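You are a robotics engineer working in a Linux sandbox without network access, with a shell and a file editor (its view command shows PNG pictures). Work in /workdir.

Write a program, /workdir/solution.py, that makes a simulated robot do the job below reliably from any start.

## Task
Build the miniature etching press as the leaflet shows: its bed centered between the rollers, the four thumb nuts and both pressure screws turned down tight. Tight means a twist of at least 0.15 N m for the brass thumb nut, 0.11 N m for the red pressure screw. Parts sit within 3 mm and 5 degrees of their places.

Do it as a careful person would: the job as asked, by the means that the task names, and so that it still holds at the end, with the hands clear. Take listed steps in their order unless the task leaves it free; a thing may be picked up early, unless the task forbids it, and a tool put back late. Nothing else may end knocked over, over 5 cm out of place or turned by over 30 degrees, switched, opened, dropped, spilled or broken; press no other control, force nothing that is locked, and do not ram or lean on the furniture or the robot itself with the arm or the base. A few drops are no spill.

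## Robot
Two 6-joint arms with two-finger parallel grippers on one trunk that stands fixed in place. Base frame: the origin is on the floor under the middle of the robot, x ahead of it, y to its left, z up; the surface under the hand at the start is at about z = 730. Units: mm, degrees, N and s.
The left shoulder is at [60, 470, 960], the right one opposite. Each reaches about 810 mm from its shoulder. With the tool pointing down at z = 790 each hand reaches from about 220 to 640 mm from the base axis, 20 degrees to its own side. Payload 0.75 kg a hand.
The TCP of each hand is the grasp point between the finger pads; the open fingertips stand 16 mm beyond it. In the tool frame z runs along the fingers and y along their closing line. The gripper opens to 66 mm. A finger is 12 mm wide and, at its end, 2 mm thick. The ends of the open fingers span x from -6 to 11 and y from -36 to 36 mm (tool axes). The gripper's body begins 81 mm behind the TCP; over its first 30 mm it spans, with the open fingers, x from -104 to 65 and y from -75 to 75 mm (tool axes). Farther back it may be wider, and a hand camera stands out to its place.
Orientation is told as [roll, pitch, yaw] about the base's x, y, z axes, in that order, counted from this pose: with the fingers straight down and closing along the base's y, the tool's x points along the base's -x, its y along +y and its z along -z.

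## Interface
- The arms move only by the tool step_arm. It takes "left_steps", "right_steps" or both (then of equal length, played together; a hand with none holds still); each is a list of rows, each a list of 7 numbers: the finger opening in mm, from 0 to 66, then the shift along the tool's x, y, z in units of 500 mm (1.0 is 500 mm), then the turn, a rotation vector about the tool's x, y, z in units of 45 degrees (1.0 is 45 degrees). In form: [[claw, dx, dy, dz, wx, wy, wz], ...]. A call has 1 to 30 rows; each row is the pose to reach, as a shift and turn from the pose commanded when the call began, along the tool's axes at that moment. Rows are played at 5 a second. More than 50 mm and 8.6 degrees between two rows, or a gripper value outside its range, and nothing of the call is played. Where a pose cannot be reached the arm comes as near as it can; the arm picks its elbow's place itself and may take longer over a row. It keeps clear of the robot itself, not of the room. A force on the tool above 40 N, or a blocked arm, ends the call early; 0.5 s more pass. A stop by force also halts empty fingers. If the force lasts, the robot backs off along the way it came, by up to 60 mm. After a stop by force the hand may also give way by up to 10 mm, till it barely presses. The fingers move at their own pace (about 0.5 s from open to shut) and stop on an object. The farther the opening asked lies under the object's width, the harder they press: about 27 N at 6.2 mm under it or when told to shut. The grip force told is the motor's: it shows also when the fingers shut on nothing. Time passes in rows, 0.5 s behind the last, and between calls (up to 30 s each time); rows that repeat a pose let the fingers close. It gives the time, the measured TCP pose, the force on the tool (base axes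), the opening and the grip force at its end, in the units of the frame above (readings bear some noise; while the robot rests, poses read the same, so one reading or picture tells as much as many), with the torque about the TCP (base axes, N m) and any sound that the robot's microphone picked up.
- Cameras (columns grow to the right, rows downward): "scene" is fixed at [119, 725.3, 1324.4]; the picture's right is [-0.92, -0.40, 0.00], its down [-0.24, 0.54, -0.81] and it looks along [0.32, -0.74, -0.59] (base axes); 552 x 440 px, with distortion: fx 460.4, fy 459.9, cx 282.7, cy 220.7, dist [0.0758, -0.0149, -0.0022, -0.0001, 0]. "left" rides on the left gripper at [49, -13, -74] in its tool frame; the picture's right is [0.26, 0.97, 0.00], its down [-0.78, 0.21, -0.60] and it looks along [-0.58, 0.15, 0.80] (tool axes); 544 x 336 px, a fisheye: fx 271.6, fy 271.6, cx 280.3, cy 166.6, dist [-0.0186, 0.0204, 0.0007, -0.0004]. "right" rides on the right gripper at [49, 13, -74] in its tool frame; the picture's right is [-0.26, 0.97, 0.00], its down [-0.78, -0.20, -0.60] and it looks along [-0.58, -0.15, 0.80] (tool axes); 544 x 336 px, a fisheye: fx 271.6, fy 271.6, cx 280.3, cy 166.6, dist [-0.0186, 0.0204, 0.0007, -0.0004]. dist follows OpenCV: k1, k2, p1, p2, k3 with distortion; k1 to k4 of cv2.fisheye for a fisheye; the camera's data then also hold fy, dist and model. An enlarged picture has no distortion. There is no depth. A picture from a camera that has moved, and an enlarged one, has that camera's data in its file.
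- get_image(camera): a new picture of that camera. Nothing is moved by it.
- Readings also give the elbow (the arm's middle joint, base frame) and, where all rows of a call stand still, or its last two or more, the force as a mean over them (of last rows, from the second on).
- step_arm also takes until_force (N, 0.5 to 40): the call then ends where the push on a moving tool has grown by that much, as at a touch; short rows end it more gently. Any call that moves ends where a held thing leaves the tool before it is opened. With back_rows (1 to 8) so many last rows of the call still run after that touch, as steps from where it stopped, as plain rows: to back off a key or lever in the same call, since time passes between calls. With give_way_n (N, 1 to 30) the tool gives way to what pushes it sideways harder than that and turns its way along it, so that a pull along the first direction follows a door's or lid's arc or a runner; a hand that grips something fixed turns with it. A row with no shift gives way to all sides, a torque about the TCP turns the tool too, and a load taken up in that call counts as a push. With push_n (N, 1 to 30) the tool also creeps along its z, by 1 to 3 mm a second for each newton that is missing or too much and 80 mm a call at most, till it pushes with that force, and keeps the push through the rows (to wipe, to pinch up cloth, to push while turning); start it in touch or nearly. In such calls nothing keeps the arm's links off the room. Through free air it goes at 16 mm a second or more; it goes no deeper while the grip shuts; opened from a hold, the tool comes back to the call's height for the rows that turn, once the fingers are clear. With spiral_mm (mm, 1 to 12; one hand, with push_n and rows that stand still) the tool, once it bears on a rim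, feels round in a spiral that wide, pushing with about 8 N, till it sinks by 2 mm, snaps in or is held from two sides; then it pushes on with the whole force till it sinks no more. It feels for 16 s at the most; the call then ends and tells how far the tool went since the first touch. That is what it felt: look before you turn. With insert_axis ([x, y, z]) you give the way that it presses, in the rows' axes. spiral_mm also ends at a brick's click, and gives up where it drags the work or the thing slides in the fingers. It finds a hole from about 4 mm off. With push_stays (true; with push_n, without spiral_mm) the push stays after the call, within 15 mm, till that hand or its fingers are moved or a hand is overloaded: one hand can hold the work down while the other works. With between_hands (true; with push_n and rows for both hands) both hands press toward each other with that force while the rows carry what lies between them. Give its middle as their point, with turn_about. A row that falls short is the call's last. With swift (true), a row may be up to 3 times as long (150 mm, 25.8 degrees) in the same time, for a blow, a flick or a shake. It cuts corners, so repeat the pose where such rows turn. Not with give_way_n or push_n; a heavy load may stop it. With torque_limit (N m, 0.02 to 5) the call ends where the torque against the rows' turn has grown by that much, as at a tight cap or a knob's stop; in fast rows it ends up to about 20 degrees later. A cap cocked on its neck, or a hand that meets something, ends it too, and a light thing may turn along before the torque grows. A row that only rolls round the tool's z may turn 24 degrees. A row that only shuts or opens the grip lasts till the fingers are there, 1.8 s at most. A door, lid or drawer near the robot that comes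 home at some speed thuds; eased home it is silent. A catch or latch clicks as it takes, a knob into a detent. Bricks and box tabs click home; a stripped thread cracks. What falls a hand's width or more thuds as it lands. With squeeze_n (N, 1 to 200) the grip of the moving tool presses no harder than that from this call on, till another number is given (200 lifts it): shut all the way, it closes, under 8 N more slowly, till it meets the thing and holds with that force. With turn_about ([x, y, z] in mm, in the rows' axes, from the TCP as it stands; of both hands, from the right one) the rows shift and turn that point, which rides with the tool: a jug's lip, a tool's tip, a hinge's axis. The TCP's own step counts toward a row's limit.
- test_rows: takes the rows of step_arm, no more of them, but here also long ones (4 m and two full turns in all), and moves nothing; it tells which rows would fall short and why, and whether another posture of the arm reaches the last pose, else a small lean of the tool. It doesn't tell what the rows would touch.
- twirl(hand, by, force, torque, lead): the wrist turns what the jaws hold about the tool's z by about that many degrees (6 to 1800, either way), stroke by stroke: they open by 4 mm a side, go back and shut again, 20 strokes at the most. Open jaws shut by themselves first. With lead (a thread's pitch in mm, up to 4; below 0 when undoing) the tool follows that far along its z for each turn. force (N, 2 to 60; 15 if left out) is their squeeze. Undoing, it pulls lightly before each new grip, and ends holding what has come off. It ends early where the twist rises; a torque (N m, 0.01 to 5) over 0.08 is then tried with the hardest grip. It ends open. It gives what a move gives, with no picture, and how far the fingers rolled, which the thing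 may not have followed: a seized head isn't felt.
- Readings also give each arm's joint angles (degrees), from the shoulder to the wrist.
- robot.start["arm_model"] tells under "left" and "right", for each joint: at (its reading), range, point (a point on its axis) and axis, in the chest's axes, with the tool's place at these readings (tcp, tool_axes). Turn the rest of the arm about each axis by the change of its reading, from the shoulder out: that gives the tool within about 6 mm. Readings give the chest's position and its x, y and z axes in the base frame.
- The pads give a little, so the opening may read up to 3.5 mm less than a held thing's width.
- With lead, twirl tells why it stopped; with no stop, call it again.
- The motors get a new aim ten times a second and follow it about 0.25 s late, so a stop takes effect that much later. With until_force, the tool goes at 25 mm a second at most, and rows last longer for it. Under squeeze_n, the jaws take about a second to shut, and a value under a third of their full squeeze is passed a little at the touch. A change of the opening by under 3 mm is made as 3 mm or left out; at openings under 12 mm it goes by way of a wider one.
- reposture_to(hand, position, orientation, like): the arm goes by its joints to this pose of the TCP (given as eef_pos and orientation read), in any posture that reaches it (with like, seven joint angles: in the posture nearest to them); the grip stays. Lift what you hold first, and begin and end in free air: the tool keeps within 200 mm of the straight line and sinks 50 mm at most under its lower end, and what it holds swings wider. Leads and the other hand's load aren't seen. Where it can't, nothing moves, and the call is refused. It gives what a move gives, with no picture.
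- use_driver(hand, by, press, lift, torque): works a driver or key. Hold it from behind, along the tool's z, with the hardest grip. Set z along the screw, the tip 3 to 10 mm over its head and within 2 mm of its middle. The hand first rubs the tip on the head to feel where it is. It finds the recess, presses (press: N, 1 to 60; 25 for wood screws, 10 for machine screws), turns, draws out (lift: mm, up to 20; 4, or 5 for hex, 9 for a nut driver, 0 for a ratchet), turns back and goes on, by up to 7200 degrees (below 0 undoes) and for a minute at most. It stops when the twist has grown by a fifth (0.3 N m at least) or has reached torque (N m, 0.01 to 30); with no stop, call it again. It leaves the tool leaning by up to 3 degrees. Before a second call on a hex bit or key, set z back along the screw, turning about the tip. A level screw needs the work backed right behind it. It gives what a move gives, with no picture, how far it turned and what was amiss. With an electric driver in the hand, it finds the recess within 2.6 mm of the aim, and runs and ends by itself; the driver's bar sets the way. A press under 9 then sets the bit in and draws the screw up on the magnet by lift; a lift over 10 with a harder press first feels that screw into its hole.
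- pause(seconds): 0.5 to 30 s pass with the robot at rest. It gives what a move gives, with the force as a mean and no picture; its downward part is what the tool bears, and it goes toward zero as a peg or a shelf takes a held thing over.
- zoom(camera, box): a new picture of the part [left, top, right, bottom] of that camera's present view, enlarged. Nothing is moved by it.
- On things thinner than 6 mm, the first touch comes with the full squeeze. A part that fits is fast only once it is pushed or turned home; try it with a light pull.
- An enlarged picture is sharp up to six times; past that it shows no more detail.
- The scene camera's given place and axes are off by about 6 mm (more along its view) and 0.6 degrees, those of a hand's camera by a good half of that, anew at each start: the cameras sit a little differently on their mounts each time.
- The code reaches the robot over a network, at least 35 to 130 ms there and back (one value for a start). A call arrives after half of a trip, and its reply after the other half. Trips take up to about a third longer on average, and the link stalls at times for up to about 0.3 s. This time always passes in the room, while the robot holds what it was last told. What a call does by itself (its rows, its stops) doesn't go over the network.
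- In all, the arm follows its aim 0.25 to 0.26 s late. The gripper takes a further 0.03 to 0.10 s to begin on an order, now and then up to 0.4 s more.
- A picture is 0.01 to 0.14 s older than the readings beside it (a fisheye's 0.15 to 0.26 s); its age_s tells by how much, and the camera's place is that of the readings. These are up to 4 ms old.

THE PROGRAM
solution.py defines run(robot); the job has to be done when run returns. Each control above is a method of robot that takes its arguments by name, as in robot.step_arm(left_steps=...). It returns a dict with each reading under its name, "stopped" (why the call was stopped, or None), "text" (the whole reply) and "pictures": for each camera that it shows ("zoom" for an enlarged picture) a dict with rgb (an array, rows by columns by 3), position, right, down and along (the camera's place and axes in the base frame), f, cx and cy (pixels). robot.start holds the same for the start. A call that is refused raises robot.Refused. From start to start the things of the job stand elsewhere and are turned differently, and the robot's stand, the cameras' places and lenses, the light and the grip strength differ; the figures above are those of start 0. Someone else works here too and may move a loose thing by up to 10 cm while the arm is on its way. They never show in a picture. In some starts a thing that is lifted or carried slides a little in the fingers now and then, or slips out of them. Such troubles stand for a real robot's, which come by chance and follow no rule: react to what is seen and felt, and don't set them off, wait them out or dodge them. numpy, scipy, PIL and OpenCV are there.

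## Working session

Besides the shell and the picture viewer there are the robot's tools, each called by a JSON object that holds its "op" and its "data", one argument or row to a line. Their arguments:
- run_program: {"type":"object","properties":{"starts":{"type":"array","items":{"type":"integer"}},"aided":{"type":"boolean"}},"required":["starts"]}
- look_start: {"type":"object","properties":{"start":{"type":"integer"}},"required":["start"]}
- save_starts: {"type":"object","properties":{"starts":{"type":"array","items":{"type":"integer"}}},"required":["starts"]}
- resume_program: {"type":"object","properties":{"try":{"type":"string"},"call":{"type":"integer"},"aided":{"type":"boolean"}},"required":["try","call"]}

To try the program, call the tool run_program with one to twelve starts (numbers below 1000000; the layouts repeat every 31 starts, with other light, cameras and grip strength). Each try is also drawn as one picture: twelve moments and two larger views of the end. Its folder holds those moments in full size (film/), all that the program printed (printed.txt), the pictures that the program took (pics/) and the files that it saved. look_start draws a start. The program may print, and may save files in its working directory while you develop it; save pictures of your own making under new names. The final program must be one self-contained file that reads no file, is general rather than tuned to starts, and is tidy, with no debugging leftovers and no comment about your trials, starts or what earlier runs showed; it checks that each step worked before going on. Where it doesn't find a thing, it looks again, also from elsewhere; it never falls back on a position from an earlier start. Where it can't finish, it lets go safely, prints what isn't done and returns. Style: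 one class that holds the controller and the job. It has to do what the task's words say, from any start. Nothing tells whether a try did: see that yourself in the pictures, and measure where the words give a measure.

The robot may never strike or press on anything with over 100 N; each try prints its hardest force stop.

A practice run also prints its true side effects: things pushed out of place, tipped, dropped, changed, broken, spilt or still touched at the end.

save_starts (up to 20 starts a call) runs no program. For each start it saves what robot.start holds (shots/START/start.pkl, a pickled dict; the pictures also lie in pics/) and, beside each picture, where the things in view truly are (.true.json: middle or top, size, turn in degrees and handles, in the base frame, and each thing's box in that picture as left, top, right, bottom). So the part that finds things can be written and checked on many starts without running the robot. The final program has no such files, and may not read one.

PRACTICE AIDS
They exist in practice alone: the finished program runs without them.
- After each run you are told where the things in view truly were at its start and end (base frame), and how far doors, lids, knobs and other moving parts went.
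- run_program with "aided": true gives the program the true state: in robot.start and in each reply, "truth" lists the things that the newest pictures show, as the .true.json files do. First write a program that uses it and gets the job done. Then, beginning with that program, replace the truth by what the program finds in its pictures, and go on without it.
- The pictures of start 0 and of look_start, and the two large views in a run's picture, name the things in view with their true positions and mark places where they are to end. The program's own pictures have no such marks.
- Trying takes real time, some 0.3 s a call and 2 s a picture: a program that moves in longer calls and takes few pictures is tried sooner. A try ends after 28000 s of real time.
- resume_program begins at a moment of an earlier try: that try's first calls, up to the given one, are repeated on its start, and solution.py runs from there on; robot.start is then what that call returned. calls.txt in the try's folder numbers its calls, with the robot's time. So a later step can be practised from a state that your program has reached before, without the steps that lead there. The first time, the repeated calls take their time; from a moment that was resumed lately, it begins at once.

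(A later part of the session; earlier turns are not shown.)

```bash
cd /workdir && cat src/a_geo.py src/b_shape.py
```

```text
"""Builds the miniature etching press with two soft arms, guided by the hand cameras.

Poses are 4x4 matrices in mm; angles are in degrees.
"""
import re
from functools import lru_cache
from itertools import combinations, product
from types import SimpleNamespace as Record

import cv2
import numpy as np
from scipy.optimize import least_squares
from scipy.spatial import ConvexHull
from scipy.spatial.transform import Rotation

TABLE = 730.


# ---------------------------------------------------------------- poses

def rot(axis, degrees):
    c, s = np.cos(np.radians(degrees)), np.sin(np.radians(degrees))
    i, j = {'x': (1, 2), 'y': (2, 0), 'z': (0, 1)}[axis]
    pose = np.eye(4)
    pose[i, i], pose[i, j], pose[j, i], pose[j, j] = c, -s, s, c
    return pose


def shift(x=0., y=0., z=0.):
    pose = np.eye(4)
    pose[:3, 3] = x, y, z
    return pose


def twist(v):
    """The pose for a shift and a rotation vector."""
    pose = shift(*v[:3])
    pose[:3, :3] = Rotation.from_rotvec(np.array(v[3:], float), degrees=True).as_matrix()
    return pose


def untwist(pose):
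    return np.r_[pose[:3, 3], Rotation.from_matrix(pose[:3, :3]).as_rotvec(degrees=True)]


def inv(pose):
    back = np.eye(4)
    back[:3, :3] = pose[:3, :3].T
    back[:3, 3] = -pose[:3, :3].T @ pose[:3, 3]
    return back


def apply(pose, points):
    return np.asarray(points, float) @ pose[:3, :3].T + pose[:3, 3]


def unit(v):
    v = np.asarray(v, float)
    return v / (np.linalg.norm(v, axis=-1, keepdims=True) + 1e-12)


def norm(v):
    return float(np.linalg.norm(v))


def wrap(angle, period=360.):
    return (angle + period / 2) % period - period / 2


def angle(a, b):
    return float(np.degrees(np.arccos(np.clip(unit(a) @ unit(b), -1, 1))))


def heading(v):
    return float(np.degrees(np.arctan2(v[1], v[0])))


def placed(pose, position):
    """The same orientation at another position."""
    return shift(*(np.asarray(position, float) - pose[:3, 3])) @ pose


def aligned(pose, own, way):
    """The pose, turned about its origin as little as it takes to point its vector `own` along `way`."""
    now = pose[:3, :3] @ own
    return placed(twist([0, 0, 0, *unit(np.cross(now, way)) * angle(now, way)]) @ pose, pose[:3, 3])


def blend(a, b, share):
    return a @ twist(untwist(inv(a) @ b) * share)


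UP = np.array([0., 0., 1.])
DOWN = rot('y', 180)
NUDGES = [twist(.01 * row) for row in np.eye(6)]


# ---------------------------------------------------------------- the arms' links

UPPER_ARM, FOREARM, HAND = np.array([60., 0., 300.]), 300., 199.8
JOINT_LOW, JOINT_HIGH = np.array([-170, -95, 24, -165, 14, -168.]), np.array([170, 66, 170, 165, 120, 168.])


def shoulder(side):
    return np.array([60., 470. * side, 960.])


def forward(side, q):
    return (shift(*shoulder(side)) @ rot('z', -side * q[0]) @ rot('y', q[1]) @ shift(*UPPER_ARM) @ rot('y', q[2])
            @ shift(z=FOREARM) @ rot('z', -side * q[3]) @ rot('y', q[4]) @ rot('z', -side * q[5]) @ shift(z=HAND))


def wrist(side, pose):
    """The wrist as seen from the shoulder."""
    return pose[:3, 3] - HAND * pose[:3, 2] - shoulder(side)


def inverse(side, pose):
    w, upper = wrist(side, pose), norm(UPPER_ARM)
    crook = np.arctan2(UPPER_ARM[0], UPPER_ARM[2])
    bend = np.arccos(np.clip((w @ w - upper ** 2 - FOREARM ** 2) / (2 * upper * FOREARM), -1, 1))
    lean = np.arctan2(np.hypot(w[0], w[1]), w[2]) - np.arctan2(FOREARM * np.sin(bend), upper + FOREARM * np.cos(bend))
    rest = (rot('z', heading(w)) @ rot('y', np.degrees(lean + bend))).T @ pose
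    return np.array([-side * heading(w), np.degrees(lean - crook), np.degrees(bend + crook), -side * heading(rest[:2, 2]),
                     angle(rest[:3, 2], UP), -side * heading([-rest[2, 0], rest[2, 1]])])


def joint_way(side, start, goal):
    return [forward(side, q) for q in np.linspace(inverse(side, start), inverse(side, goal), 13)]


# ---------------------------------------------------------------- shapes made of convex pieces

def piece(corners=None, lines=(), rings=(), rods=()):
    hulls = [] if corners is None else [np.asarray(corners, float)]
    return Record(hulls=hulls, solids=[np.unique(ConvexHull(h).equations.round(5), axis=0) for h in hulls],
                  lines=list(lines), rings=list(rings), rods=list(rods))


def join(*pieces):
    shape = Record(**{key: sum((getattr(p, key) for p in pieces), []) for key in ('hulls', 'solids', 'lines', 'rings', 'rods')})
    shape.corners, shape.samples = np.concatenate(shape.hulls), {}
    shape.radius = np.linalg.norm(shape.corners, axis=1).max()
    return shape


def loft(a, b):
    """The solid between two outlines with matching corners."""
    a, b = np.array(a, float), np.array(b, float)
    return piece(np.r_[a, b], [line for i in range(len(a)) for line in ((a[i], a[i - 1]), (b[i], b[i - 1]), (a[i], b[i]))])


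def prism(outline, y0, y1):
    return loft(*([(x, y, z) for x, z in outline] for y in (y0, y1)))


def block(x0, x1, y0, y1, z0, z1):
    return prism([(x0, z0), (x1, z0), (x1, z1), (x0, z1)], y0, y1)


def circle(centre, axis, radius):
    u = unit(np.cross(axis, [1, .1, .2])) * radius
    return np.array(centre, float), u, np.cross(unit(axis), u)


def ring(centre, radius):
    return piece(rings=[circle(centre, UP, radius)])


def rod(a, b, radius, rims=(0, 1)):
    a, b = np.array(a, float), np.array(b, float)
    _, u, v = circle(a, b - a, radius)
    t = np.arange(16)[:, None] * np.pi / 8
    rim = np.cos(t) * u + np.sin(t) * v
    return piece(np.r_[a + rim, b + rim], rings=[((a, b)[i], u, v) for i in rims], rods=[(a, b, radius)])


def spaced(a, b, step):
    n = int(norm(b - a) / step + .5)
    return a + (b - a) * ((np.arange(n) + .75) / (n + .5))[:, None]


def edges(shape, step, eye=None):
    """Points on a shape's edges, and on the outlines of its rods as seen from eye, with their directions."""
    if step not in shape.samples:
        points = [spaced(a, b, step) for a, b in shape.lines]
        ways = [np.tile(unit(b - a), (len(p), 1)) for p, (a, b) in zip(points, shape.lines)]
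        for centre, u, v in shape.rings:
            n = max(10, int(2 * np.pi * norm(u) / step))
            t = np.arange(n)[:, None] * 2 * np.pi / n
            points.append(centre + np.cos(t) * u + np.sin(t) * v)
            ways.append(unit(np.cos(t) * v - np.sin(t) * u))
        shape.samples[step] = np.concatenate(points), np.concatenate(ways)
    points, ways = ([part] for part in shape.samples[step])
    for a, b, radius in shape.rods if eye is not None else ():
        axis, spine = unit(b - a), spaced(a, b, step)
        out = eye - a - axis * ((eye - a) @ axis)
        c = min(radius / (norm(out) + 1e-9), 1.)
        for s in (-1, 1):
            points.append(spine + radius * (c * unit(out) + s * np.sqrt(1 - c * c) * np.cross(axis, unit(out))))
            ways.append(np.tile(axis, (len(spine), 1)))
    return np.concatenate(points), np.concatenate(ways)


def hides(shape, points, eye, grow):
    """Which of the points the shape, grown by so much, hides from eye (all in its own axes)."""
    hidden = np.zeros(len(points), bool)
    for planes in shape.solids:
        near = points @ planes[:, :3].T + planes[:, 3] - grow
        slope = planes[:, :3] @ eye + planes[:, 3] - grow - near
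        cut = -near / np.where(np.abs(slope) < 1e-9, 1e-9, slope)
        hidden |= np.where(slope < 0, cut, 0).max(1) < np.where(slope >= 0, cut, 1).min(1)
    return hidden


def gap(a, pose_a, b, pose_b, enough=25.):
    """About how much room there is between two shapes; below zero they overlap."""
    room = enough
    for first, second, into in ((a, b, inv(pose_b) @ pose_a), (b, a, inv(pose_a) @ pose_b)):
        points = apply(into, np.r_[first.corners, edges(first, 4.)[0]])
        points = points[((points > second.corners.min(0) - room) & (points < second.corners.max(0) + room)).all(1)]
        for planes in second.solids if len(points) else ():
            room = min(room, (points @ planes[:, :3].T + planes[:, 3]).max(1).min())
    return room


CRADLE = 25.


def frame_shape():
    pieces = [block(-85, 85, -60, 60, 0, 9.5)]
    for y in (-1, 1):
        pieces.append(block(-10.6, 10.6, y * 36.2, y * 48, 9.5, 17.9))
        for x in (-1, 1):
            pieces += [prism([(x * 10.6, 9.5), (x * 48, 9.5), (x * 40, 82.2), (x * 10.6, 82.2)], y * 36.2, y * 48),
                       rod((x * 30, y * 42, 82.2), (x * 30, y * 42, 103), 2.9, rims=(0,)), ring((x * 30, y * 42, 104), 2.2),
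                       block(x * 62.9, x * 73.6, y * 29.5, y * 35.7, 9.5, 47.2)]
    return join(*pieces, *(block(x * 62.2, x * 74, -29.5, 29.5, 9.5, 43.2) for x in (-1, 1)))


def bearing_shape(half, floor, throat, mouth, flare, up):
    """A flanged U whose mouth points along up * z; floor and flare are heights from its back."""
    back, top = -up * half, up * half
    pieces = []
    for y0, y1, x in ((-9.5, -6.5, 13.9), (6.5, 9.5, 13.9), (-6.5, 6.5, 10.)):
        pieces.append(block(-x, x, y0, y1, back, back + up * floor))
        pieces += [prism([(s * throat, back + up * floor), (s * x, back + up * floor), (s * x, top), (s * mouth, top),
                          (s * throat, back + up * flare)], y0, y1) for s in (-1, 1)]
    return join(*pieces)


def bridge_shape():
    return join(block(-42, 42, -8, 8, -5, 4.9), rod((0, 0, 4.9), (0, 0, 8.1), 6.8), ring((0, 0, 8.1), 2.75),
                ring((0, 0, 8.1), 4.05), *(ring((x, 0, z), 3.43) for x in (-30, 30) for z in (-5, 4.9)))


def nut_shape():
    return join(rod((0, 0, -7), (0, 0, -2), 5.25, rims=(0,)), rod((0, 0, -2), (0, 0, 6.2), 10.),
                ring((0, 0, 7), 9.2), ring((0, 0, 7), 4.12), ring((0, 0, 6.2), 3.3))


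def screw_shape():
    return join(rod((0, 0, -22), (0, 0, -6), 3., rims=(0,)), rod((0, 0, -6), (0, 0, 12), 6., rims=(0,)),
                rod((0, 0, 12), (0, 0, 21.1), 13.), ring((0, 0, 22), 12.13))


def roller_shape(wheel, x=0., z=0.):
    rods = [(-31, 31, 13., (0, 1)), (31, 53.7, 4.95, (1,)), (-31, -62 if wheel else -53.7, 4.95, (1,))] + [(-62, -73.8, 21.2, (0, 1))] * wheel
    return join(*(rod((x, start, z), (x, end, z), radius, rims) for start, end, radius, rims in rods))


def finger_point(x, up, side, opening, outer):
    return np.array([x, side * (opening / 2 + (min(1.6 + .44 * up, 16 + .12 * up) if outer else .05 + .095 * up)), 16 - up])


def finger_outline(up, back, front, side, opening):
    return [finger_point(x, up, side, opening, outer) for x, outer in ((back, 0), (front, 0), (front, 1), (back, 1))]


def tip_shape(opening):
    """The tapering ends of both fingers, in the tool's axes."""
    pieces = []
    for side in (-1, 1):
        a, b = (finger_outline(up, -1.5 - .344 * up, 8.4 + .2 * up, side, opening) for up in (0, 42))
        window = [(finger_point(2.35, 18, side, opening, 0), finger_point(x, 42, side, opening, 0)) for x in (7.25, -6.05)]
        pieces.append(piece(a + b, [*zip(a, b), *window, (a[0], a[1]), (a[1], a[2])]))
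    return join(*pieces)


@lru_cache(None)
def finger_shape(opening):
    levels = (42, -16, 17), (49, -18, 19), (56, -20, 26.5), (66, -23, 28.5), (80, -24, 17), (97, -22, 20)
    return join(tip_shape(opening), *(loft(finger_outline(*low, side, opening), finger_outline(*high, side, opening))
                                      for side in (-1, 1) for low, high in zip(levels, levels[1:])))


@lru_cache(None)
def hand_shape(opening):
    """Fingers, their rail, the wrist, the camera and the housing opposite it."""
    return join(finger_shape(opening), block(-22, 22, -75, 75, -108, -81), block(-28, 28, -32, 32, -200, -108),
                block(40, 65, -23, 23, -94, -68), block(-104, -28, -28, 28, -155, -105))


@lru_cache(None)
def rest_shape(*cradles):
    """The rollers' rest, with a roller in each of the cradles that are given by their x."""
    return join(block(-62, 62, -58, 58, 0, 6), *(block(-55, 55, y - 3, y + 3, 6, 20) for y in (-43, 43)),
                *(block(x - 3.9, x + 3.9, y - 3, y + 3, 20, 26.6) for x in (-43.6, -24.4, 24.4, 43.6) for y in (-43, 43)),
                *(roller_shape(x < 0, x, CRADLE) for x in cradles))


def screw_block_shape():
    return join(block(-50, 50, -18, 18, 0, 22), *(ring((x, 0, 22), 3.6) for x in (-26, 26)))


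def grasps(point, width, turn=0, tilts=(0,), cost=0., lead=3.4, deep=0., skews=(0,), roll=0):
    """Tool poses in a thing's axes with the fingertips at a point, closing along its y axis turned by `turn`.

    Fingers that come askew turn the thing square as they shut.
    """
    tools = [shift(*point) @ rot('z', turn) @ rot('x', roll) @ rot('y', tilt) @ DOWN @ rot('z', flip) @ shift(-lead, 0, deep - 16)
             for tilt in tilts for flip in (0, 180)]
    return [Record(tool=rot('z', skew) @ tool, grip=inv(tool), width=width, cost=cost + abs(skew) / 3) for tool in tools for skew in skews]


def lying(height, axis='x', degrees=0.):
    return shift(z=height) @ rot(axis, degrees)


ALL_ROUND, HALF_TURN = range(0, 360, 10), [np.eye(4), rot('z', 180)]
SPINS, ROLLS = [rot('z', a) for a in range(0, 360, 15)], [rot('y', a) for a in ALL_ROUND]
ROLLER_TILTS, SKEWS = (0, -10, 10, -20, 20), (0, -10, 10, -20, 20)

# The sorts of things. area: of its patch of colour in mm^2; middle: of that patch; alike: turns that leave it the same;
# rests: the ways it can lie, the usual one first; grasps: for putting it in place; handles: only for moving it about;
# pinch: how far under its width the fingers shut to spin it; tight: the twist that it needs in N m.
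FRAME = Record(name='frame', shape=frame_shape(), colour='blue', tint=.6, merit=.6, count=1, area=(9000, 60000), middle=(0, 0, 30),
               alike=HALF_TURN, rests=[lying(0)], grasps=[], handles=[])
LOWER = Record(name='lower bearing', shape=bearing_shape(8.9, 6.6, 5.4, 7.6, 13.8, 1), colour='brass', tint=.5, merit=.6, count=2,
               area=(150, 1500), middle=(0, 0, 0), alike=HALF_TURN,
               rests=[lying(9), lying(9.5, 'x', 90), lying(14, 'y', 90), lying(9, 'x', 180)],
               grasps=grasps((0, 0, -5.5), 19, 0, (0, -10, 10)),
               handles=grasps((0, 0, -5), 19, 0, ALL_ROUND, skews=SKEWS) + grasps((0, 7, 0), 27.8, 90, ALL_ROUND, 1, skews=SKEWS))
UPPER = Record(name='upper bearing', shape=bearing_shape(10.9, 9.4, 5.55, 8.65, 16, -1), colour='grey', tint=.3, merit=.6, count=2,
               area=(200, 1700), middle=(0, 0, 0), alike=HALF_TURN,
               rests=[lying(11), lying(9.5, 'x', 90), lying(14, 'y', 90), lying(11, 'x', 180)],
               grasps=grasps((0, 0, 5), 19, 0, (0, -10, 10)),
               handles=grasps((0, 0, 5), 19, 0, ALL_ROUND, skews=SKEWS) + grasps((0, 7, 0), 27.8, 90, ALL_ROUND, 1, skews=SKEWS))
BRIDGE = Record(name='bridge', shape=bridge_shape(), colour='blue', tint=.6, merit=.6, count=2, area=(350, 2800), middle=(0, 0, 0),
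                alike=HALF_TURN, rests=[lying(5), lying(8, 'x', 90), lying(8, 'x', 180)],
                grasps=grasps((0, 0, -1.5), 16, 0, (0, -10, 10)),
                handles=grasps((0, 0, 0), 16, 0, ALL_ROUND, skews=SKEWS) + grasps((20, 0, 0), 16, 0, ALL_ROUND, .5))
NUT = Record(name='thumb nut', shape=nut_shape(), colour='brass', tint=.6, merit=.45, count=4, area=(40, 800), middle=(0, 0, 0), alike=SPINS,
             rests=[lying(7), lying(9.7, 'x', 90), lying(7, 'x', 180)],
             grasps=grasps((0, 0, -1), 19.6, lead=1)[:1], handles=grasps((0, 0, 2), 19.4, 0, ALL_ROUND, deep=3), pinch=5.5, tight=.15)
SCREW = Record(name='pressure screw', shape=screw_shape(), colour='red', tint=.5, merit=.45, count=2, area=(150, 1200), middle=(0, 0, 17),
               alike=SPINS, rests=[lying(28), lying(7.5, 'x', 73), lying(22, 'x', 180)],
               grasps=grasps((0, 0, 13), 25.6, lead=1)[:1], pinch=4.3, tight=.11,
               handles=grasps((0, 0, 16.5), 25.4, 0, ALL_ROUND, deep=4.5) + grasps((0, 0, 18.5), 25.4, 0, ALL_ROUND, 3, deep=4)
               + grasps((0, -7, 17), 10, cost=10, roll=90))
WHEEL = Record(name='handwheel roller', shape=roller_shape(True), colour='red', tint=0., merit=.55, count=1, area=(300, 2200),
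               middle=(0, -68, 0), alike=ROLLS, rests=[lying(15.6, 'x', -4.9)],
               grasps=grasps((0, -4, -4), 26, 90, ROLLER_TILTS), handles=[], cradle=-34)
ROLLER = Record(name='plain roller', shape=roller_shape(False), colour='grey', tint=0., merit=.6, count=1, area=(500, 3500),
                middle=(0, 0, 0), alike=ROLLS + [rot('z', 180) @ roll for roll in ROLLS], rests=[lying(13)],
                grasps=grasps((0, 0, -4), 26, 90, ROLLER_TILTS), handles=[], cradle=34)
BED = Record(name='bed', shape=join(block(-95, 95, -29, 29, -4, 4)), colour='orange', tint=.6, merit=.55, count=1, area=(5000, 16000),
             middle=(0, 0, 0), alike=HALF_TURN, rests=[lying(4)],
             grasps=grasps((55, 0, -1), 58, 0, (0, 10, 20)) + grasps((85, 0, -1), 58, 0, (0, -10, 10, 20), 3),
             handles=[grasp for x in (0, 30, 55, 85) for grasp in grasps((x, 0, -1), 58, 0, range(-40, 41, 10), x * x / 2000)])
REST = Record(name='roller rest', shape=rest_shape(), colour='wood', tint=.4, merit=.5, count=1, area=(2500, 20000), middle=(0, 0, 0),
              alike=HALF_TURN, rests=HALF_TURN, grasps=[], handles=[])
BLOCK = Record(name='screw block', shape=screw_block_shape(), colour='wood', tint=.5, merit=.55, count=1, area=(900, 7000),
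               middle=(0, 0, 15), alike=HALF_TURN, rests=[lying(0)], grasps=[], handles=[])
KINDS = FRAME, BED, BRIDGE, LOWER, UPPER, NUT, SCREW, WHEEL, ROLLER, BLOCK, REST


def seats(kind, places, height, entry, drop=0., slack=(2.4, 2.4, 2.4)):
    """Places in the frame's axes. A part first meets the frame at the height `entry`, is lowered till `drop` above its
    place, and counts as seated when seen within `slack` of it."""
    return [Record(kind=kind, pose=shift(x, y, height), entry=entry - height, drop=drop, slack=slack) for x, y in places]


MIDDLE, SIDES, STUDS = [(0, 0)], [(0, -42), (0, 42)], [(30, 42), (-30, 42), (30, -42), (-30, -42)]
LAID = (seats(LOWER, SIDES, 26.9, 91.2) + seats(WHEEL, MIDDLE, 29.6, 49) + seats(BED, MIDDLE, 47.2, 51.3, slack=(1.8, 2.4, 2.4))
        + seats(ROLLER, MIDDLE, 64.2, 66, 1, (3, 1.5, 7)) + seats(UPPER, SIDES, 67.6, 93.2, 12) + seats(BRIDGE, SIDES, 87.2, 109))
BED_SEAT, ROLLER_SEAT, FIRST_UPPER = LAID[3:6]
ROLLER_TOP = TABLE + 77.2
SCREWED = seats(NUT, STUDS, 99.1, 111, 7, (3, 3, 4)) + seats(SCREW, SIDES, 101, 117.2, 6.5, (3, 3, 5.3))
HOLES = seats(SCREW, [(-26, 0), (26, 0)], 28, 44, 1)
PRESSES = grasps((0, 0, 10.9), 0, 0, (0, -10, 10)) + grasps((0, 0, 10.9), 0, 90, (0, -10, 10))
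PLATFORM = join(block(-100, 185, -700, 700, 600, 843))


def a_thing(kind, pose, host=None):
    """A thing on the table, or one that rides on a host and has its pose given in the host's axes."""
    return Record(kind=kind, shape=kind.shape, pose=host.pose @ pose if host else pose, host=host, seat=pose if host else None, done=False)


def home_side(kind):
    """The side whose arm usually handles that kind."""
    return 1 if kind in (LOWER, UPPER, BRIDGE, BED) else -1


def nearest_alike(kind, pose, other):
    """Of the poses that put a thing just where `pose` does, the one turned most like `other`."""
    if kind.alike is SPINS:
        return aligned(placed(other, pose[:3, 3]), UP, pose[:3, 2])
    if kind in (WHEEL, ROLLER):
        way = pose[:3, 1] * (np.sign(pose[:3, 1] @ other[:3, 1]) if kind is ROLLER else 1)
        return aligned(placed(other, pose[:3, 3]), [0, 1, 0], way)
    return max((pose @ turn for turn in kind.alike), key=lambda p: np.trace(p[:3, :3].T @ other[:3, :3]))


def difference(kind, pose, other):
    """How far apart two poses of a thing are, in mm and degrees."""
    way = untwist(inv(nearest_alike(kind, pose, other)) @ other)
    return norm(way[:3]), norm(way[3:])


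def is_home(pose, seat):
    """Whether a part with this pose in the frame's axes is in its place; the plain roller has to be so at both ends."""
    off = np.abs((pose - seat.pose)[:3, 3])
    if seat.kind is ROLLER:
        off[0] += 42 * abs(pose[0, 1])
    return np.linalg.norm(off / seat.slack, 4) < 1 and difference(seat.kind, pose, seat.pose)[1] < 3.5
```

```bash
cd /workdir && cat src/c_vis.py src/d_core.py
```

```text
# ---------------------------------------------------------------- pictures (points are in the camera's axes)

def make_view(picture):
    told = shift(*picture['position'])
    told[:3, :3] = Rotation.from_matrix(np.array([picture[k] for k in ('right', 'down', 'along')]).T).as_matrix()
    rgb = np.ascontiguousarray(picture['rgb'])
    r, g, b = np.moveaxis(np.log(cv2.GaussianBlur(rgb.astype(np.float32), (0, 0), .8) + 14), 2, 0)
    return Record(rgb=rgb, told=told, size=np.array(rgb.shape[1::-1]), tone=np.dstack([(r + g + b) / 3, 1.2 * (r - g), .9 * (b - g)]),
                  f=np.array([picture['f'], picture.get('fy', picture['f'])]), centre=np.array([picture['cx'], picture['cy']]),
                  fisheye=np.r_[picture['dist'][::-1], 1] if picture.get('model') == 'fisheye' else None, responses={})


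def project(view, points):
    p = np.atleast_2d(points)
    if view.fisheye is None:
        return p[:, :2] / np.maximum(p[:, 2:], 1.) * view.f + view.centre
    r = np.hypot(p[:, 0], p[:, 1]) + 1e-9
    t = np.arctan2(r, p[:, 2])
    return p[:, :2] * (t * np.polyval(view.fisheye, t * t) / r)[:, None] * view.f + view.centre


def rays(view, pixels):
    xy = (np.atleast_2d(pixels) - view.centre) / view.f
    if view.fisheye is None:
        return unit(np.c_[xy, np.ones(len(xy))])
    t = bent = np.linalg.norm(xy, axis=1, keepdims=True) + 1e-9
    for _ in range(5):
        t = bent / np.polyval(view.fisheye, t * t)
    return np.c_[xy / bent * np.sin(t), np.cos(t)]


def inside(view, pixels, margin=3):
    return ((pixels >= margin) & (pixels <= view.size - 1 - margin)).all(-1)


def visible(view, shape, pose, blockers, spacing=6.):
    """The edge points that the picture should show, their directions, and what share they are of the unhindered view."""
    eye = inv(pose)[:3, 3]
    step = float(2 ** (np.round(2 * np.log2(spacing * norm(pose[:3, 3]) / view.f[0])) / 2))
    points, ways = edges(shape, step, eye)
    facing = (np.abs((ways * unit(eye - points)).sum(1)) < .97) & ~hides(shape, points, eye, -.12)
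    seen = apply(pose, points)
    keep = facing & inside(view, project(view, seen)) & (seen[:, 2] > 15)
    for other, place, grow in blockers:
        back = inv(place)
        keep[keep] = ~hides(other, apply(back, seen[keep]), back[:3, 3], grow)
    return points[keep], ways[keep], keep.sum() / (facing.sum() + 1)


def normals_at(view, pose, points, ways):
    pixels = project(view, apply(pose, points))
    along = unit(project(view, apply(pose, points + .2 * ways)) - pixels)
    return pixels, np.c_[-along[:, 1], along[:, 0]]


def match(view, pixels, normals, reach):
    """For each edge point: how far along its normal the likeliest colour step lies, and how clear that step is."""
    offsets = np.arange(-np.ceil(reach) - 2, np.ceil(reach) + 2.1)
    profile = 0
    for side in (-1.5, 0, 1.5):
        at = (pixels[:, None] + normals[:, None] * offsets[:, None] + side * normals[:, None, ::-1] * [1, -1]).astype(np.float32)
        profile = profile + cv2.remap(view.tone, at[..., 0], at[..., 1], cv2.INTER_LINEAR, borderMode=cv2.BORDER_REPLICATE) / 3
    slope = np.linalg.norm(profile[:, 2:] - profile[:, :-2], axis=2) / 2
    left, mid, right = slope[:, :-2], slope[:, 1:-1], slope[:, 2:]
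    peak = (mid >= left) & (mid > right) & (mid > .012)
    offset = np.where(peak, offsets[2:-2] + .5 * (left - right) / np.minimum(left - 2 * mid + right, -1e-9), 0)
    trust = peak * np.minimum(mid / .07, 1) * (1 + np.minimum(mid, .3))
    best = np.argmax(trust / (1 + (offset / (.4 * reach)) ** 2), axis=1)
    return offset[np.arange(len(best)), best], trust[np.arange(len(best)), best]


def stiffness(slack, pose=np.eye(4)):
    """The weight of a prior, in the axes of a thing at pose, that is off by slack (shifts, then turns) in outer axes."""
    axes = np.kron(np.eye(2), pose[:3, :3])
    return axes.T @ np.diag(1 / np.array(slack, float) ** 2) @ axes


def fit(view, shape, pose, blockers, stiff, reaches, prior=None):
    """Refines a pose on the picture's edges, looking as many pixels to either side as reaches gives for each round."""
    prior, information = pose if prior is None else prior, stiff
    for turn, reach in enumerate(reaches):
        if turn % 2 == 0:
            points, ways, whole = visible(view, shape, pose, blockers)
        if len(points) < 12:
            return Record(pose=pose, score=0., points=points, whole=whole, information=information)
        pixels, normals = normals_at(view, pose, points, ways)
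        offset, trust = match(view, pixels, normals, reach)
        goal = (pixels * normals).sum(1) + offset
        for _ in range(3):
            place, *nudged = ((project(view, apply(pose @ n, points)) * normals).sum(1) for n in [np.eye(4), *NUDGES])
            jacobian = (np.array(nudged) - place).T / .01
            weight = .3 * trust / (1 + ((goal - place) / (.35 * reach)) ** 2) ** 2 * (2 / reach) ** 2
            information = jacobian.T @ (weight[:, None] * jacobian) + stiff
            pull = jacobian.T @ (weight * (goal - place)) - stiff @ untwist(inv(prior) @ pose)
            pose = pose @ twist(np.linalg.solve(information, pull))
    offset, trust = match(view, *normals_at(view, pose, points, ways), 3)
    score = float(np.mean(np.minimum(trust * 2, 1) * np.exp(-(offset / 2) ** 2)))
    return Record(pose=pose, score=score, points=points, whole=whole, information=information)


def polish(view, shape, found, blockers, stiff):
    """Tries to better a middling fit by starting anew from poses around it."""
    turn = min(160 / shape.radius, 8)
    for _ in range(3):
        if found.score > .8 or not len(found.points):
            break
        centre = shift(*found.points.mean(0))
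        starts = [found.pose @ centre @ twist(sign * row) @ inv(centre) for row in np.diag([3, 3, 3, turn, turn, turn]) for sign in (-1, 1)]
        best = max((fit(view, shape, pose, blockers, stiff, (12, 8, 5, 3, 2, 2)) for pose in starts), key=lambda other: other.score)
        if best.score < found.score + .02:
            break
        found = best
    return found


def responses(view, blur):
    """For eight edge directions: how near each pixel lies to such an edge."""
    if blur not in view.responses:
        gx, gy = (cv2.Sobel(view.tone, cv2.CV_32F, *d, scale=1 / 8) for d in ((1, 0), (0, 1)))
        xx, xy, yy = (gx * gx).sum(2), (gx * gy).sum(2), (gy * gy).sum(2)
        power = xx + yy + 1e-9
        strength = np.clip((np.sqrt(power) - .012) / .05, 0, 1)
        maps = []
        for k in range(8):
            c, s = np.cos(k * np.pi / 8), np.sin(k * np.pi / 8)
            layer = (strength * ((c * c * xx + 2 * c * s * xy + s * s * yy) / power) ** 6).astype(np.float32)
            maps.append(cv2.GaussianBlur(cv2.dilate(layer, np.ones((blur | 1,) * 2, np.uint8)), (0, 0), .6 * blur))
        view.responses[blur] = np.array(maps)
    return view.responses[blur]


def search(view, shape, poses, blockers, radius, blur=5, keep=3):
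    """The best of the poses, each shifted across the line of sight by up to radius pixels."""
    maps = np.pad(responses(view, blur), ((0, 0), (radius, radius), (radius, radius)))
    stride = max(1, blur * 3 // 4)
    grid = np.arange(-(radius // stride), radius // stride + 1) * stride
    found = []
    for pose in poses:
        points, ways, _ = visible(view, shape, pose, blockers, spacing=10.)
        if len(points) < 10:
            continue
        pixels, normals = normals_at(view, pose, points, ways)
        way = np.round(np.arctan2(normals[:, 1], normals[:, 0]) * 8 / np.pi).astype(int) % 8
        u, v = (np.round(pixels).astype(int) + radius).T
        score = maps[way[:, None, None], v[:, None, None] + grid[:, None], u[:, None, None] + grid].mean(0)
        dv, du = np.unravel_index(score.argmax(), score.shape)
        a, b = rays(view, [pixels.mean(0), pixels.mean(0) + [grid[du], grid[dv]]])
        found.append((score.max(), shift(*(b - a) * np.linalg.norm(apply(pose, points), axis=1).mean()) @ pose))
    return [pose for _, pose in sorted(found, key=lambda f: -f[0])[:keep]]


def colours(view, table):
    """A mask for each colour of the job, told from the table's own colour in this camera."""
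    red, blue = view.tone[..., 1] - table[0], view.tone[..., 2] - table[1]
    glare = (view.tone[..., 0] > 5.25) & (red > .06) & (red < .3) & (blue < 0)
    return {'table': (np.hypot(red, blue) < .065) & (view.tone[..., 0] > 3.9),
            'blue': (red < -.12) & (blue > .1),
            'brass': (blue < -.17) & (blue < -.85 * red) | glare,
            'wood': (red > .17) & (blue < -.3 * red) & (blue > -.85 * red) | glare,
            'orange': (red > .33) & (red < .85) & (blue > -.4 * red),
            'red': (red > .75) & (blue > -.3 * red),
            'grey': (np.hypot(red - .11, blue - .07) < .075) & (red + blue > .08)}


def share_on(mask, view, pose, points):
    """The share of a shape's points that fall on the mask."""
    u, v = np.clip(project(view, apply(pose, points)).round(), 0, view.size - 1).astype(int).T
    return mask[v, u].sum() / (len(points) + 1e-9)


def ground_points(view, camera, height=TABLE):
    """Where each pixel's ray meets the level at that height."""
    v, u = np.mgrid[:view.size[1], :view.size[0]]
    ways = rays(view, np.c_[u.ravel(), v.ravel()]) @ camera[:3, :3].T
    points = camera[:3, 3] + ways * ((height - camera[2, 3]) / np.minimum(ways[:, 2:], -.05))
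    return points.reshape(*u.shape, 3)


def silhouette(view, shape, pose):
    mask = np.zeros(view.size[::-1], np.uint8)
    for corners in shape.hulls:
        points = apply(pose, corners)
        if points[:, 2].min() > 5:
            cv2.fillConvexPoly(mask, cv2.convexHull(project(view, points).round().astype(np.int32)), 1)
    return mask > 0


def grown(mask, pixels):
    return cv2.dilate(mask.astype(np.uint8), cv2.getStructuringElement(cv2.MORPH_ELLIPSE, (2 * pixels + 1,) * 2)) > 0


# ---------------------------------------------------------------- the robot and the job

EYES = {'left': twist([48.8, -13.3, -73.8, -31.1, -24., 72.45]), 'right': twist([48.5, 11.7, -74.4, -25.6, -33.4, 100.8])}
DROOP = np.array([0, .5, .3, 0, .6, 0])
DROOP_LIMITS = (-1, -.3, -1, -2, -1.2, -2), (1, 1.6, 2, 2, 1.6, 2)
REACH, EASY = 594., 574.
CLEAR = TABLE + 150.
TOW_END = 312.
STROKE = 300.
CELL, MAP_CORNER, MAP_SIZE = 4., np.array([120., -600.]), (180, 300)


def cells_of(points):
    return ((points[..., :2] - MAP_CORNER) / CELL).astype(int)


class PressBuilder:
    """The controller for both arms, and the job."""

    def __init__(self, robot):
        self.robot, self.reading = robot, robot.start
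        self.left, self.right = self.arms = [
            Record(name=name, side=side, slots=slots, eye=EYES[name], opening=66., held=None, grip=None,
                   span=0., goal=None, droop=DROOP, command=None, lens=make_view(robot.start['pictures'][name]), table=None)
            for name, side, slots in (('left', 1, slice(0, 6)), ('right', -1, slice(6, 12)))]
        # What the joints' readings are off by, for both arms, then the frame's x, y and turn.
        self.belief = np.zeros(15)
        self.doubt = np.diag(np.r_[[2, 2, 2, 3.5, 3.5, 3.5] * 2, 50, 50, 20] ** 2)
        self.things, self.frame, self.middle, self.last_places = [], a_thing(FRAME, shift(z=TABLE)), None, {}
        self.bare = np.zeros(MAP_SIZE, bool)
        for arm in self.arms:
            arm.command = forward(arm.side, self.read_joints(arm) - DROOP)

    # ------------------------------------------------------------ readings and motion

    def call(self, control, **arguments):
        reply = getattr(self.robot, control)(**arguments)
        if 'left_eef_pos' in reply:
            for arm in self.arms:
                key = arm.name + '_joint angles'
                moved = np.abs(np.subtract(reply[key], self.reading[key])).max()
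                self.doubt[arm.slots, arm.slots] += np.eye(6) * min(.002 * moved, .1)
            self.reading = reply
        return reply

    def read_joints(self, arm):
        pose = shift(*self.reading[arm.name + '_eef_pos'])
        pose[:3, :3] = Rotation.from_euler('xyz', self.reading[arm.name + '_orientation'], degrees=True).as_matrix()
        return inverse(arm.side, pose @ DOWN)

    def tool(self, arm):
        """Where the tool truly is."""
        return forward(arm.side, self.read_joints(arm) + self.belief[arm.slots])

    def camera(self, arm):
        return self.tool(arm) @ arm.eye

    def width(self, arm):
        return self.reading[arm.name + '_gripper_width']

    def reaches(self, arm, pose, limit=REACH):
        joints = inverse(arm.side, pose) - self.belief[arm.slots]
        return norm(wrist(arm.side, pose)) < limit and (joints > JOINT_LOW).all() and (joints < JOINT_HIGH).all()

    def drawn_in(self, arm, pose):
        """The pose, moved level toward the shoulder as far as it takes to be in reach."""
        x, y, z = wrist(arm.side, pose)
        over = np.hypot(x, y) - np.sqrt((REACH + 2) ** 2 - z * z)
        return shift(*unit([-x, -y]) * max(over, 0)) @ pose

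    def aim(self, arm, pose, droop=None):
        """The command that brings the tool to this true pose."""
        return forward(arm.side, inverse(arm.side, pose) - self.belief[arm.slots] - (arm.droop if droop is None else droop))

    def learn_droop(self, arm, share=1.):
        """Learns how the joints lag behind their command; more than the limits would come from a touch."""
        lag = self.read_joints(arm) - inverse(arm.side, arm.command)
        arm.droop = np.clip(arm.droop + share * (lag - arm.droop), *DROOP_LIMITS)

    def follow(self, arm, command, reply):
        """Keeps track of the command; after a move that ended early the robot holds the pose that it has reached."""
        arm.command, shortfalls = command, re.findall(r'short by ([\d.]+) mm', reply['text'])
        if reply['stopped'] or shortfalls and float(shortfalls[-1]) > 8:
            arm.command, arm.droop = forward(arm.side, self.read_joints(arm) - DROOP), DROOP
        if reply['stopped'] or shortfalls:
            raise RuntimeError(reply['stopped'] or 'a pose was out of reach')

    def play(self, arm, commands, **options):
        """Sends one row for each command."""
        for first in range(0, len(commands), 20):
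            chunk = commands[first:first + 20]
            rows = [[float(arm.opening), *(untwist(inv(arm.command) @ c) / [500, 500, 500, 45, 45, 45]).tolist()] for c in chunk]
            self.follow(arm, chunk[-1], self.call('step_arm', **{arm.name + '_steps': rows}, **options))

    def glide(self, arm, poses, pace=12., rest=1, **options):
        """Moves along straight lines through true poses, by `pace` mm a row."""
        commands = [arm.command]
        for goal in (self.aim(arm, pose) for pose in poses):
            start = commands[-1]
            way = untwist(inv(start) @ goal)
            count = int(max(norm(way[:3]) / pace, norm(way[3:]) / 6)) + 1
            commands += [blend(start, goal, (k + 1) / count) for k in range(count)]
        self.play(arm, commands[1:] + commands[-1:] * rest, **options)

    def reposture(self, arm, pose):
        """Goes to a true pose by the joints; this also makes the commanded pose known again."""
        command = self.aim(arm, pose)
        try:
            reply = self.call('reposture_to', hand=arm.name, position=command[:3, 3].tolist(),
                              orientation=Rotation.from_matrix((command @ DOWN)[:3, :3]).as_euler('xyz', degrees=True).tolist(),
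                              like=np.insert(inverse(arm.side, command), 2, 0).tolist())
        except self.robot.Refused:
            self.glide(arm, joint_way(arm.side, self.tool(arm), pose)[1:], 30)
        else:
            self.follow(arm, command, reply)

    def lowest(self, arm, pose):
        points = np.r_[hand_shape(66).corners, apply(arm.grip, arm.held.kind.shape.corners) if arm.held else np.zeros((0, 3))]
        return apply(pose, points)[:, 2].min()

    def travel(self, arm, pose):
        other = self.right if arm is self.left else self.left
        if self.tool(other)[1, 3] * other.side < 380:
            self.park(other)
        self.swing(arm, pose)

    def swing(self, arm, pose, level=CLEAR):
        """Goes up, across and down to a pose."""
        arm.droop = DROOP
        ends = [self.tool(arm), pose]
        for extra in range(0, 100, 10):
            start, goal = (self.drawn_in(arm, shift(z=max(0, level + extra - self.lowest(arm, p))) @ p) for p in ends)
            if min(self.lowest(arm, p) for p in joint_way(arm.side, start, goal)) > level - 8:
                break
        if start[2, 3] > ends[0][2, 3] + 8:
            self.glide(arm, [self.drawn_in(arm, placed(ends[0], [*ends[0][:2, 3], start[2, 3]]))], 30, 0)
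        self.reposture(arm, goal)
        self.glide(arm, [pose], 25)

    def park(self, arm):
        self.swing(arm, shift(330, 450 * arm.side, TABLE + 230) @ DOWN)

    def set_opening(self, arm, opening, **options):
        arm.opening = opening
        self.play(arm, [arm.command], **options)

    def hop(self, arm, pose, rise=30., share=1.):
        """Comes down on a pose from above, always the same way, so that the joints' friction repeats and can be learnt."""
        out = unit([*wrist(arm.side, pose)[:2], 0])
        above = self.drawn_in(arm, shift(z=rise) @ pose)
        aside = shift(*(15 * UP + 8 * np.cross(UP, out) - 12 * out)) @ above
        if not self.is_free(arm, aside, self.width(arm), arm.held):
            aside = shift(z=15) @ above
        self.glide(arm, [above, self.drawn_in(arm, aside), above, pose], 8)
        self.learn_droop(arm, share)

    def sink(self, arm, depth, press=5.):
        """Goes straight down by depth, asking for at most `press` mm more; returns how far short it stays."""
        level, asked, short = self.tool(arm)[2, 3] - depth, 0., depth
        while short > .6 and asked < depth + press - .5 and asked - (depth - short) < press + 2:
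            step = min(max(short, 1.5), depth + press - asked, 15)
            count = int(step / 3) + 1
            self.play(arm, [shift(z=-step * (k + 1) / count) @ arm.command for k in range(count)])
            asked, short = asked + step, self.tool(arm)[2, 3] - level
        return short

    def rising_droop(self, arm):
        """By how much the joints lag behind their command while the hand goes up."""
        return np.array([0, norm(wrist(arm.side, self.tool(arm))) / 235, .95, 0, -.1, 0])

    def relax(self, arm):
        """Commands the pose that the hand has, so that it no longer strains against what it touches."""
        self.play(arm, [self.aim(arm, self.tool(arm), (DROOP + self.rising_droop(arm)) / 2)])

    def rise(self, arm, height):
        """Goes straight up; the first row takes up the joints' friction, which would else swing the fingers inward."""
        here, droop = self.tool(arm), self.rising_droop(arm)
        commands = [self.aim(arm, self.drawn_in(arm, shift(z=z) @ here), droop) for z in np.r_[0, 3, 7, np.arange(12, height, 10), height] if z <= height]
        self.play(arm, [blend(arm.command, commands[0], .5), *commands])
```

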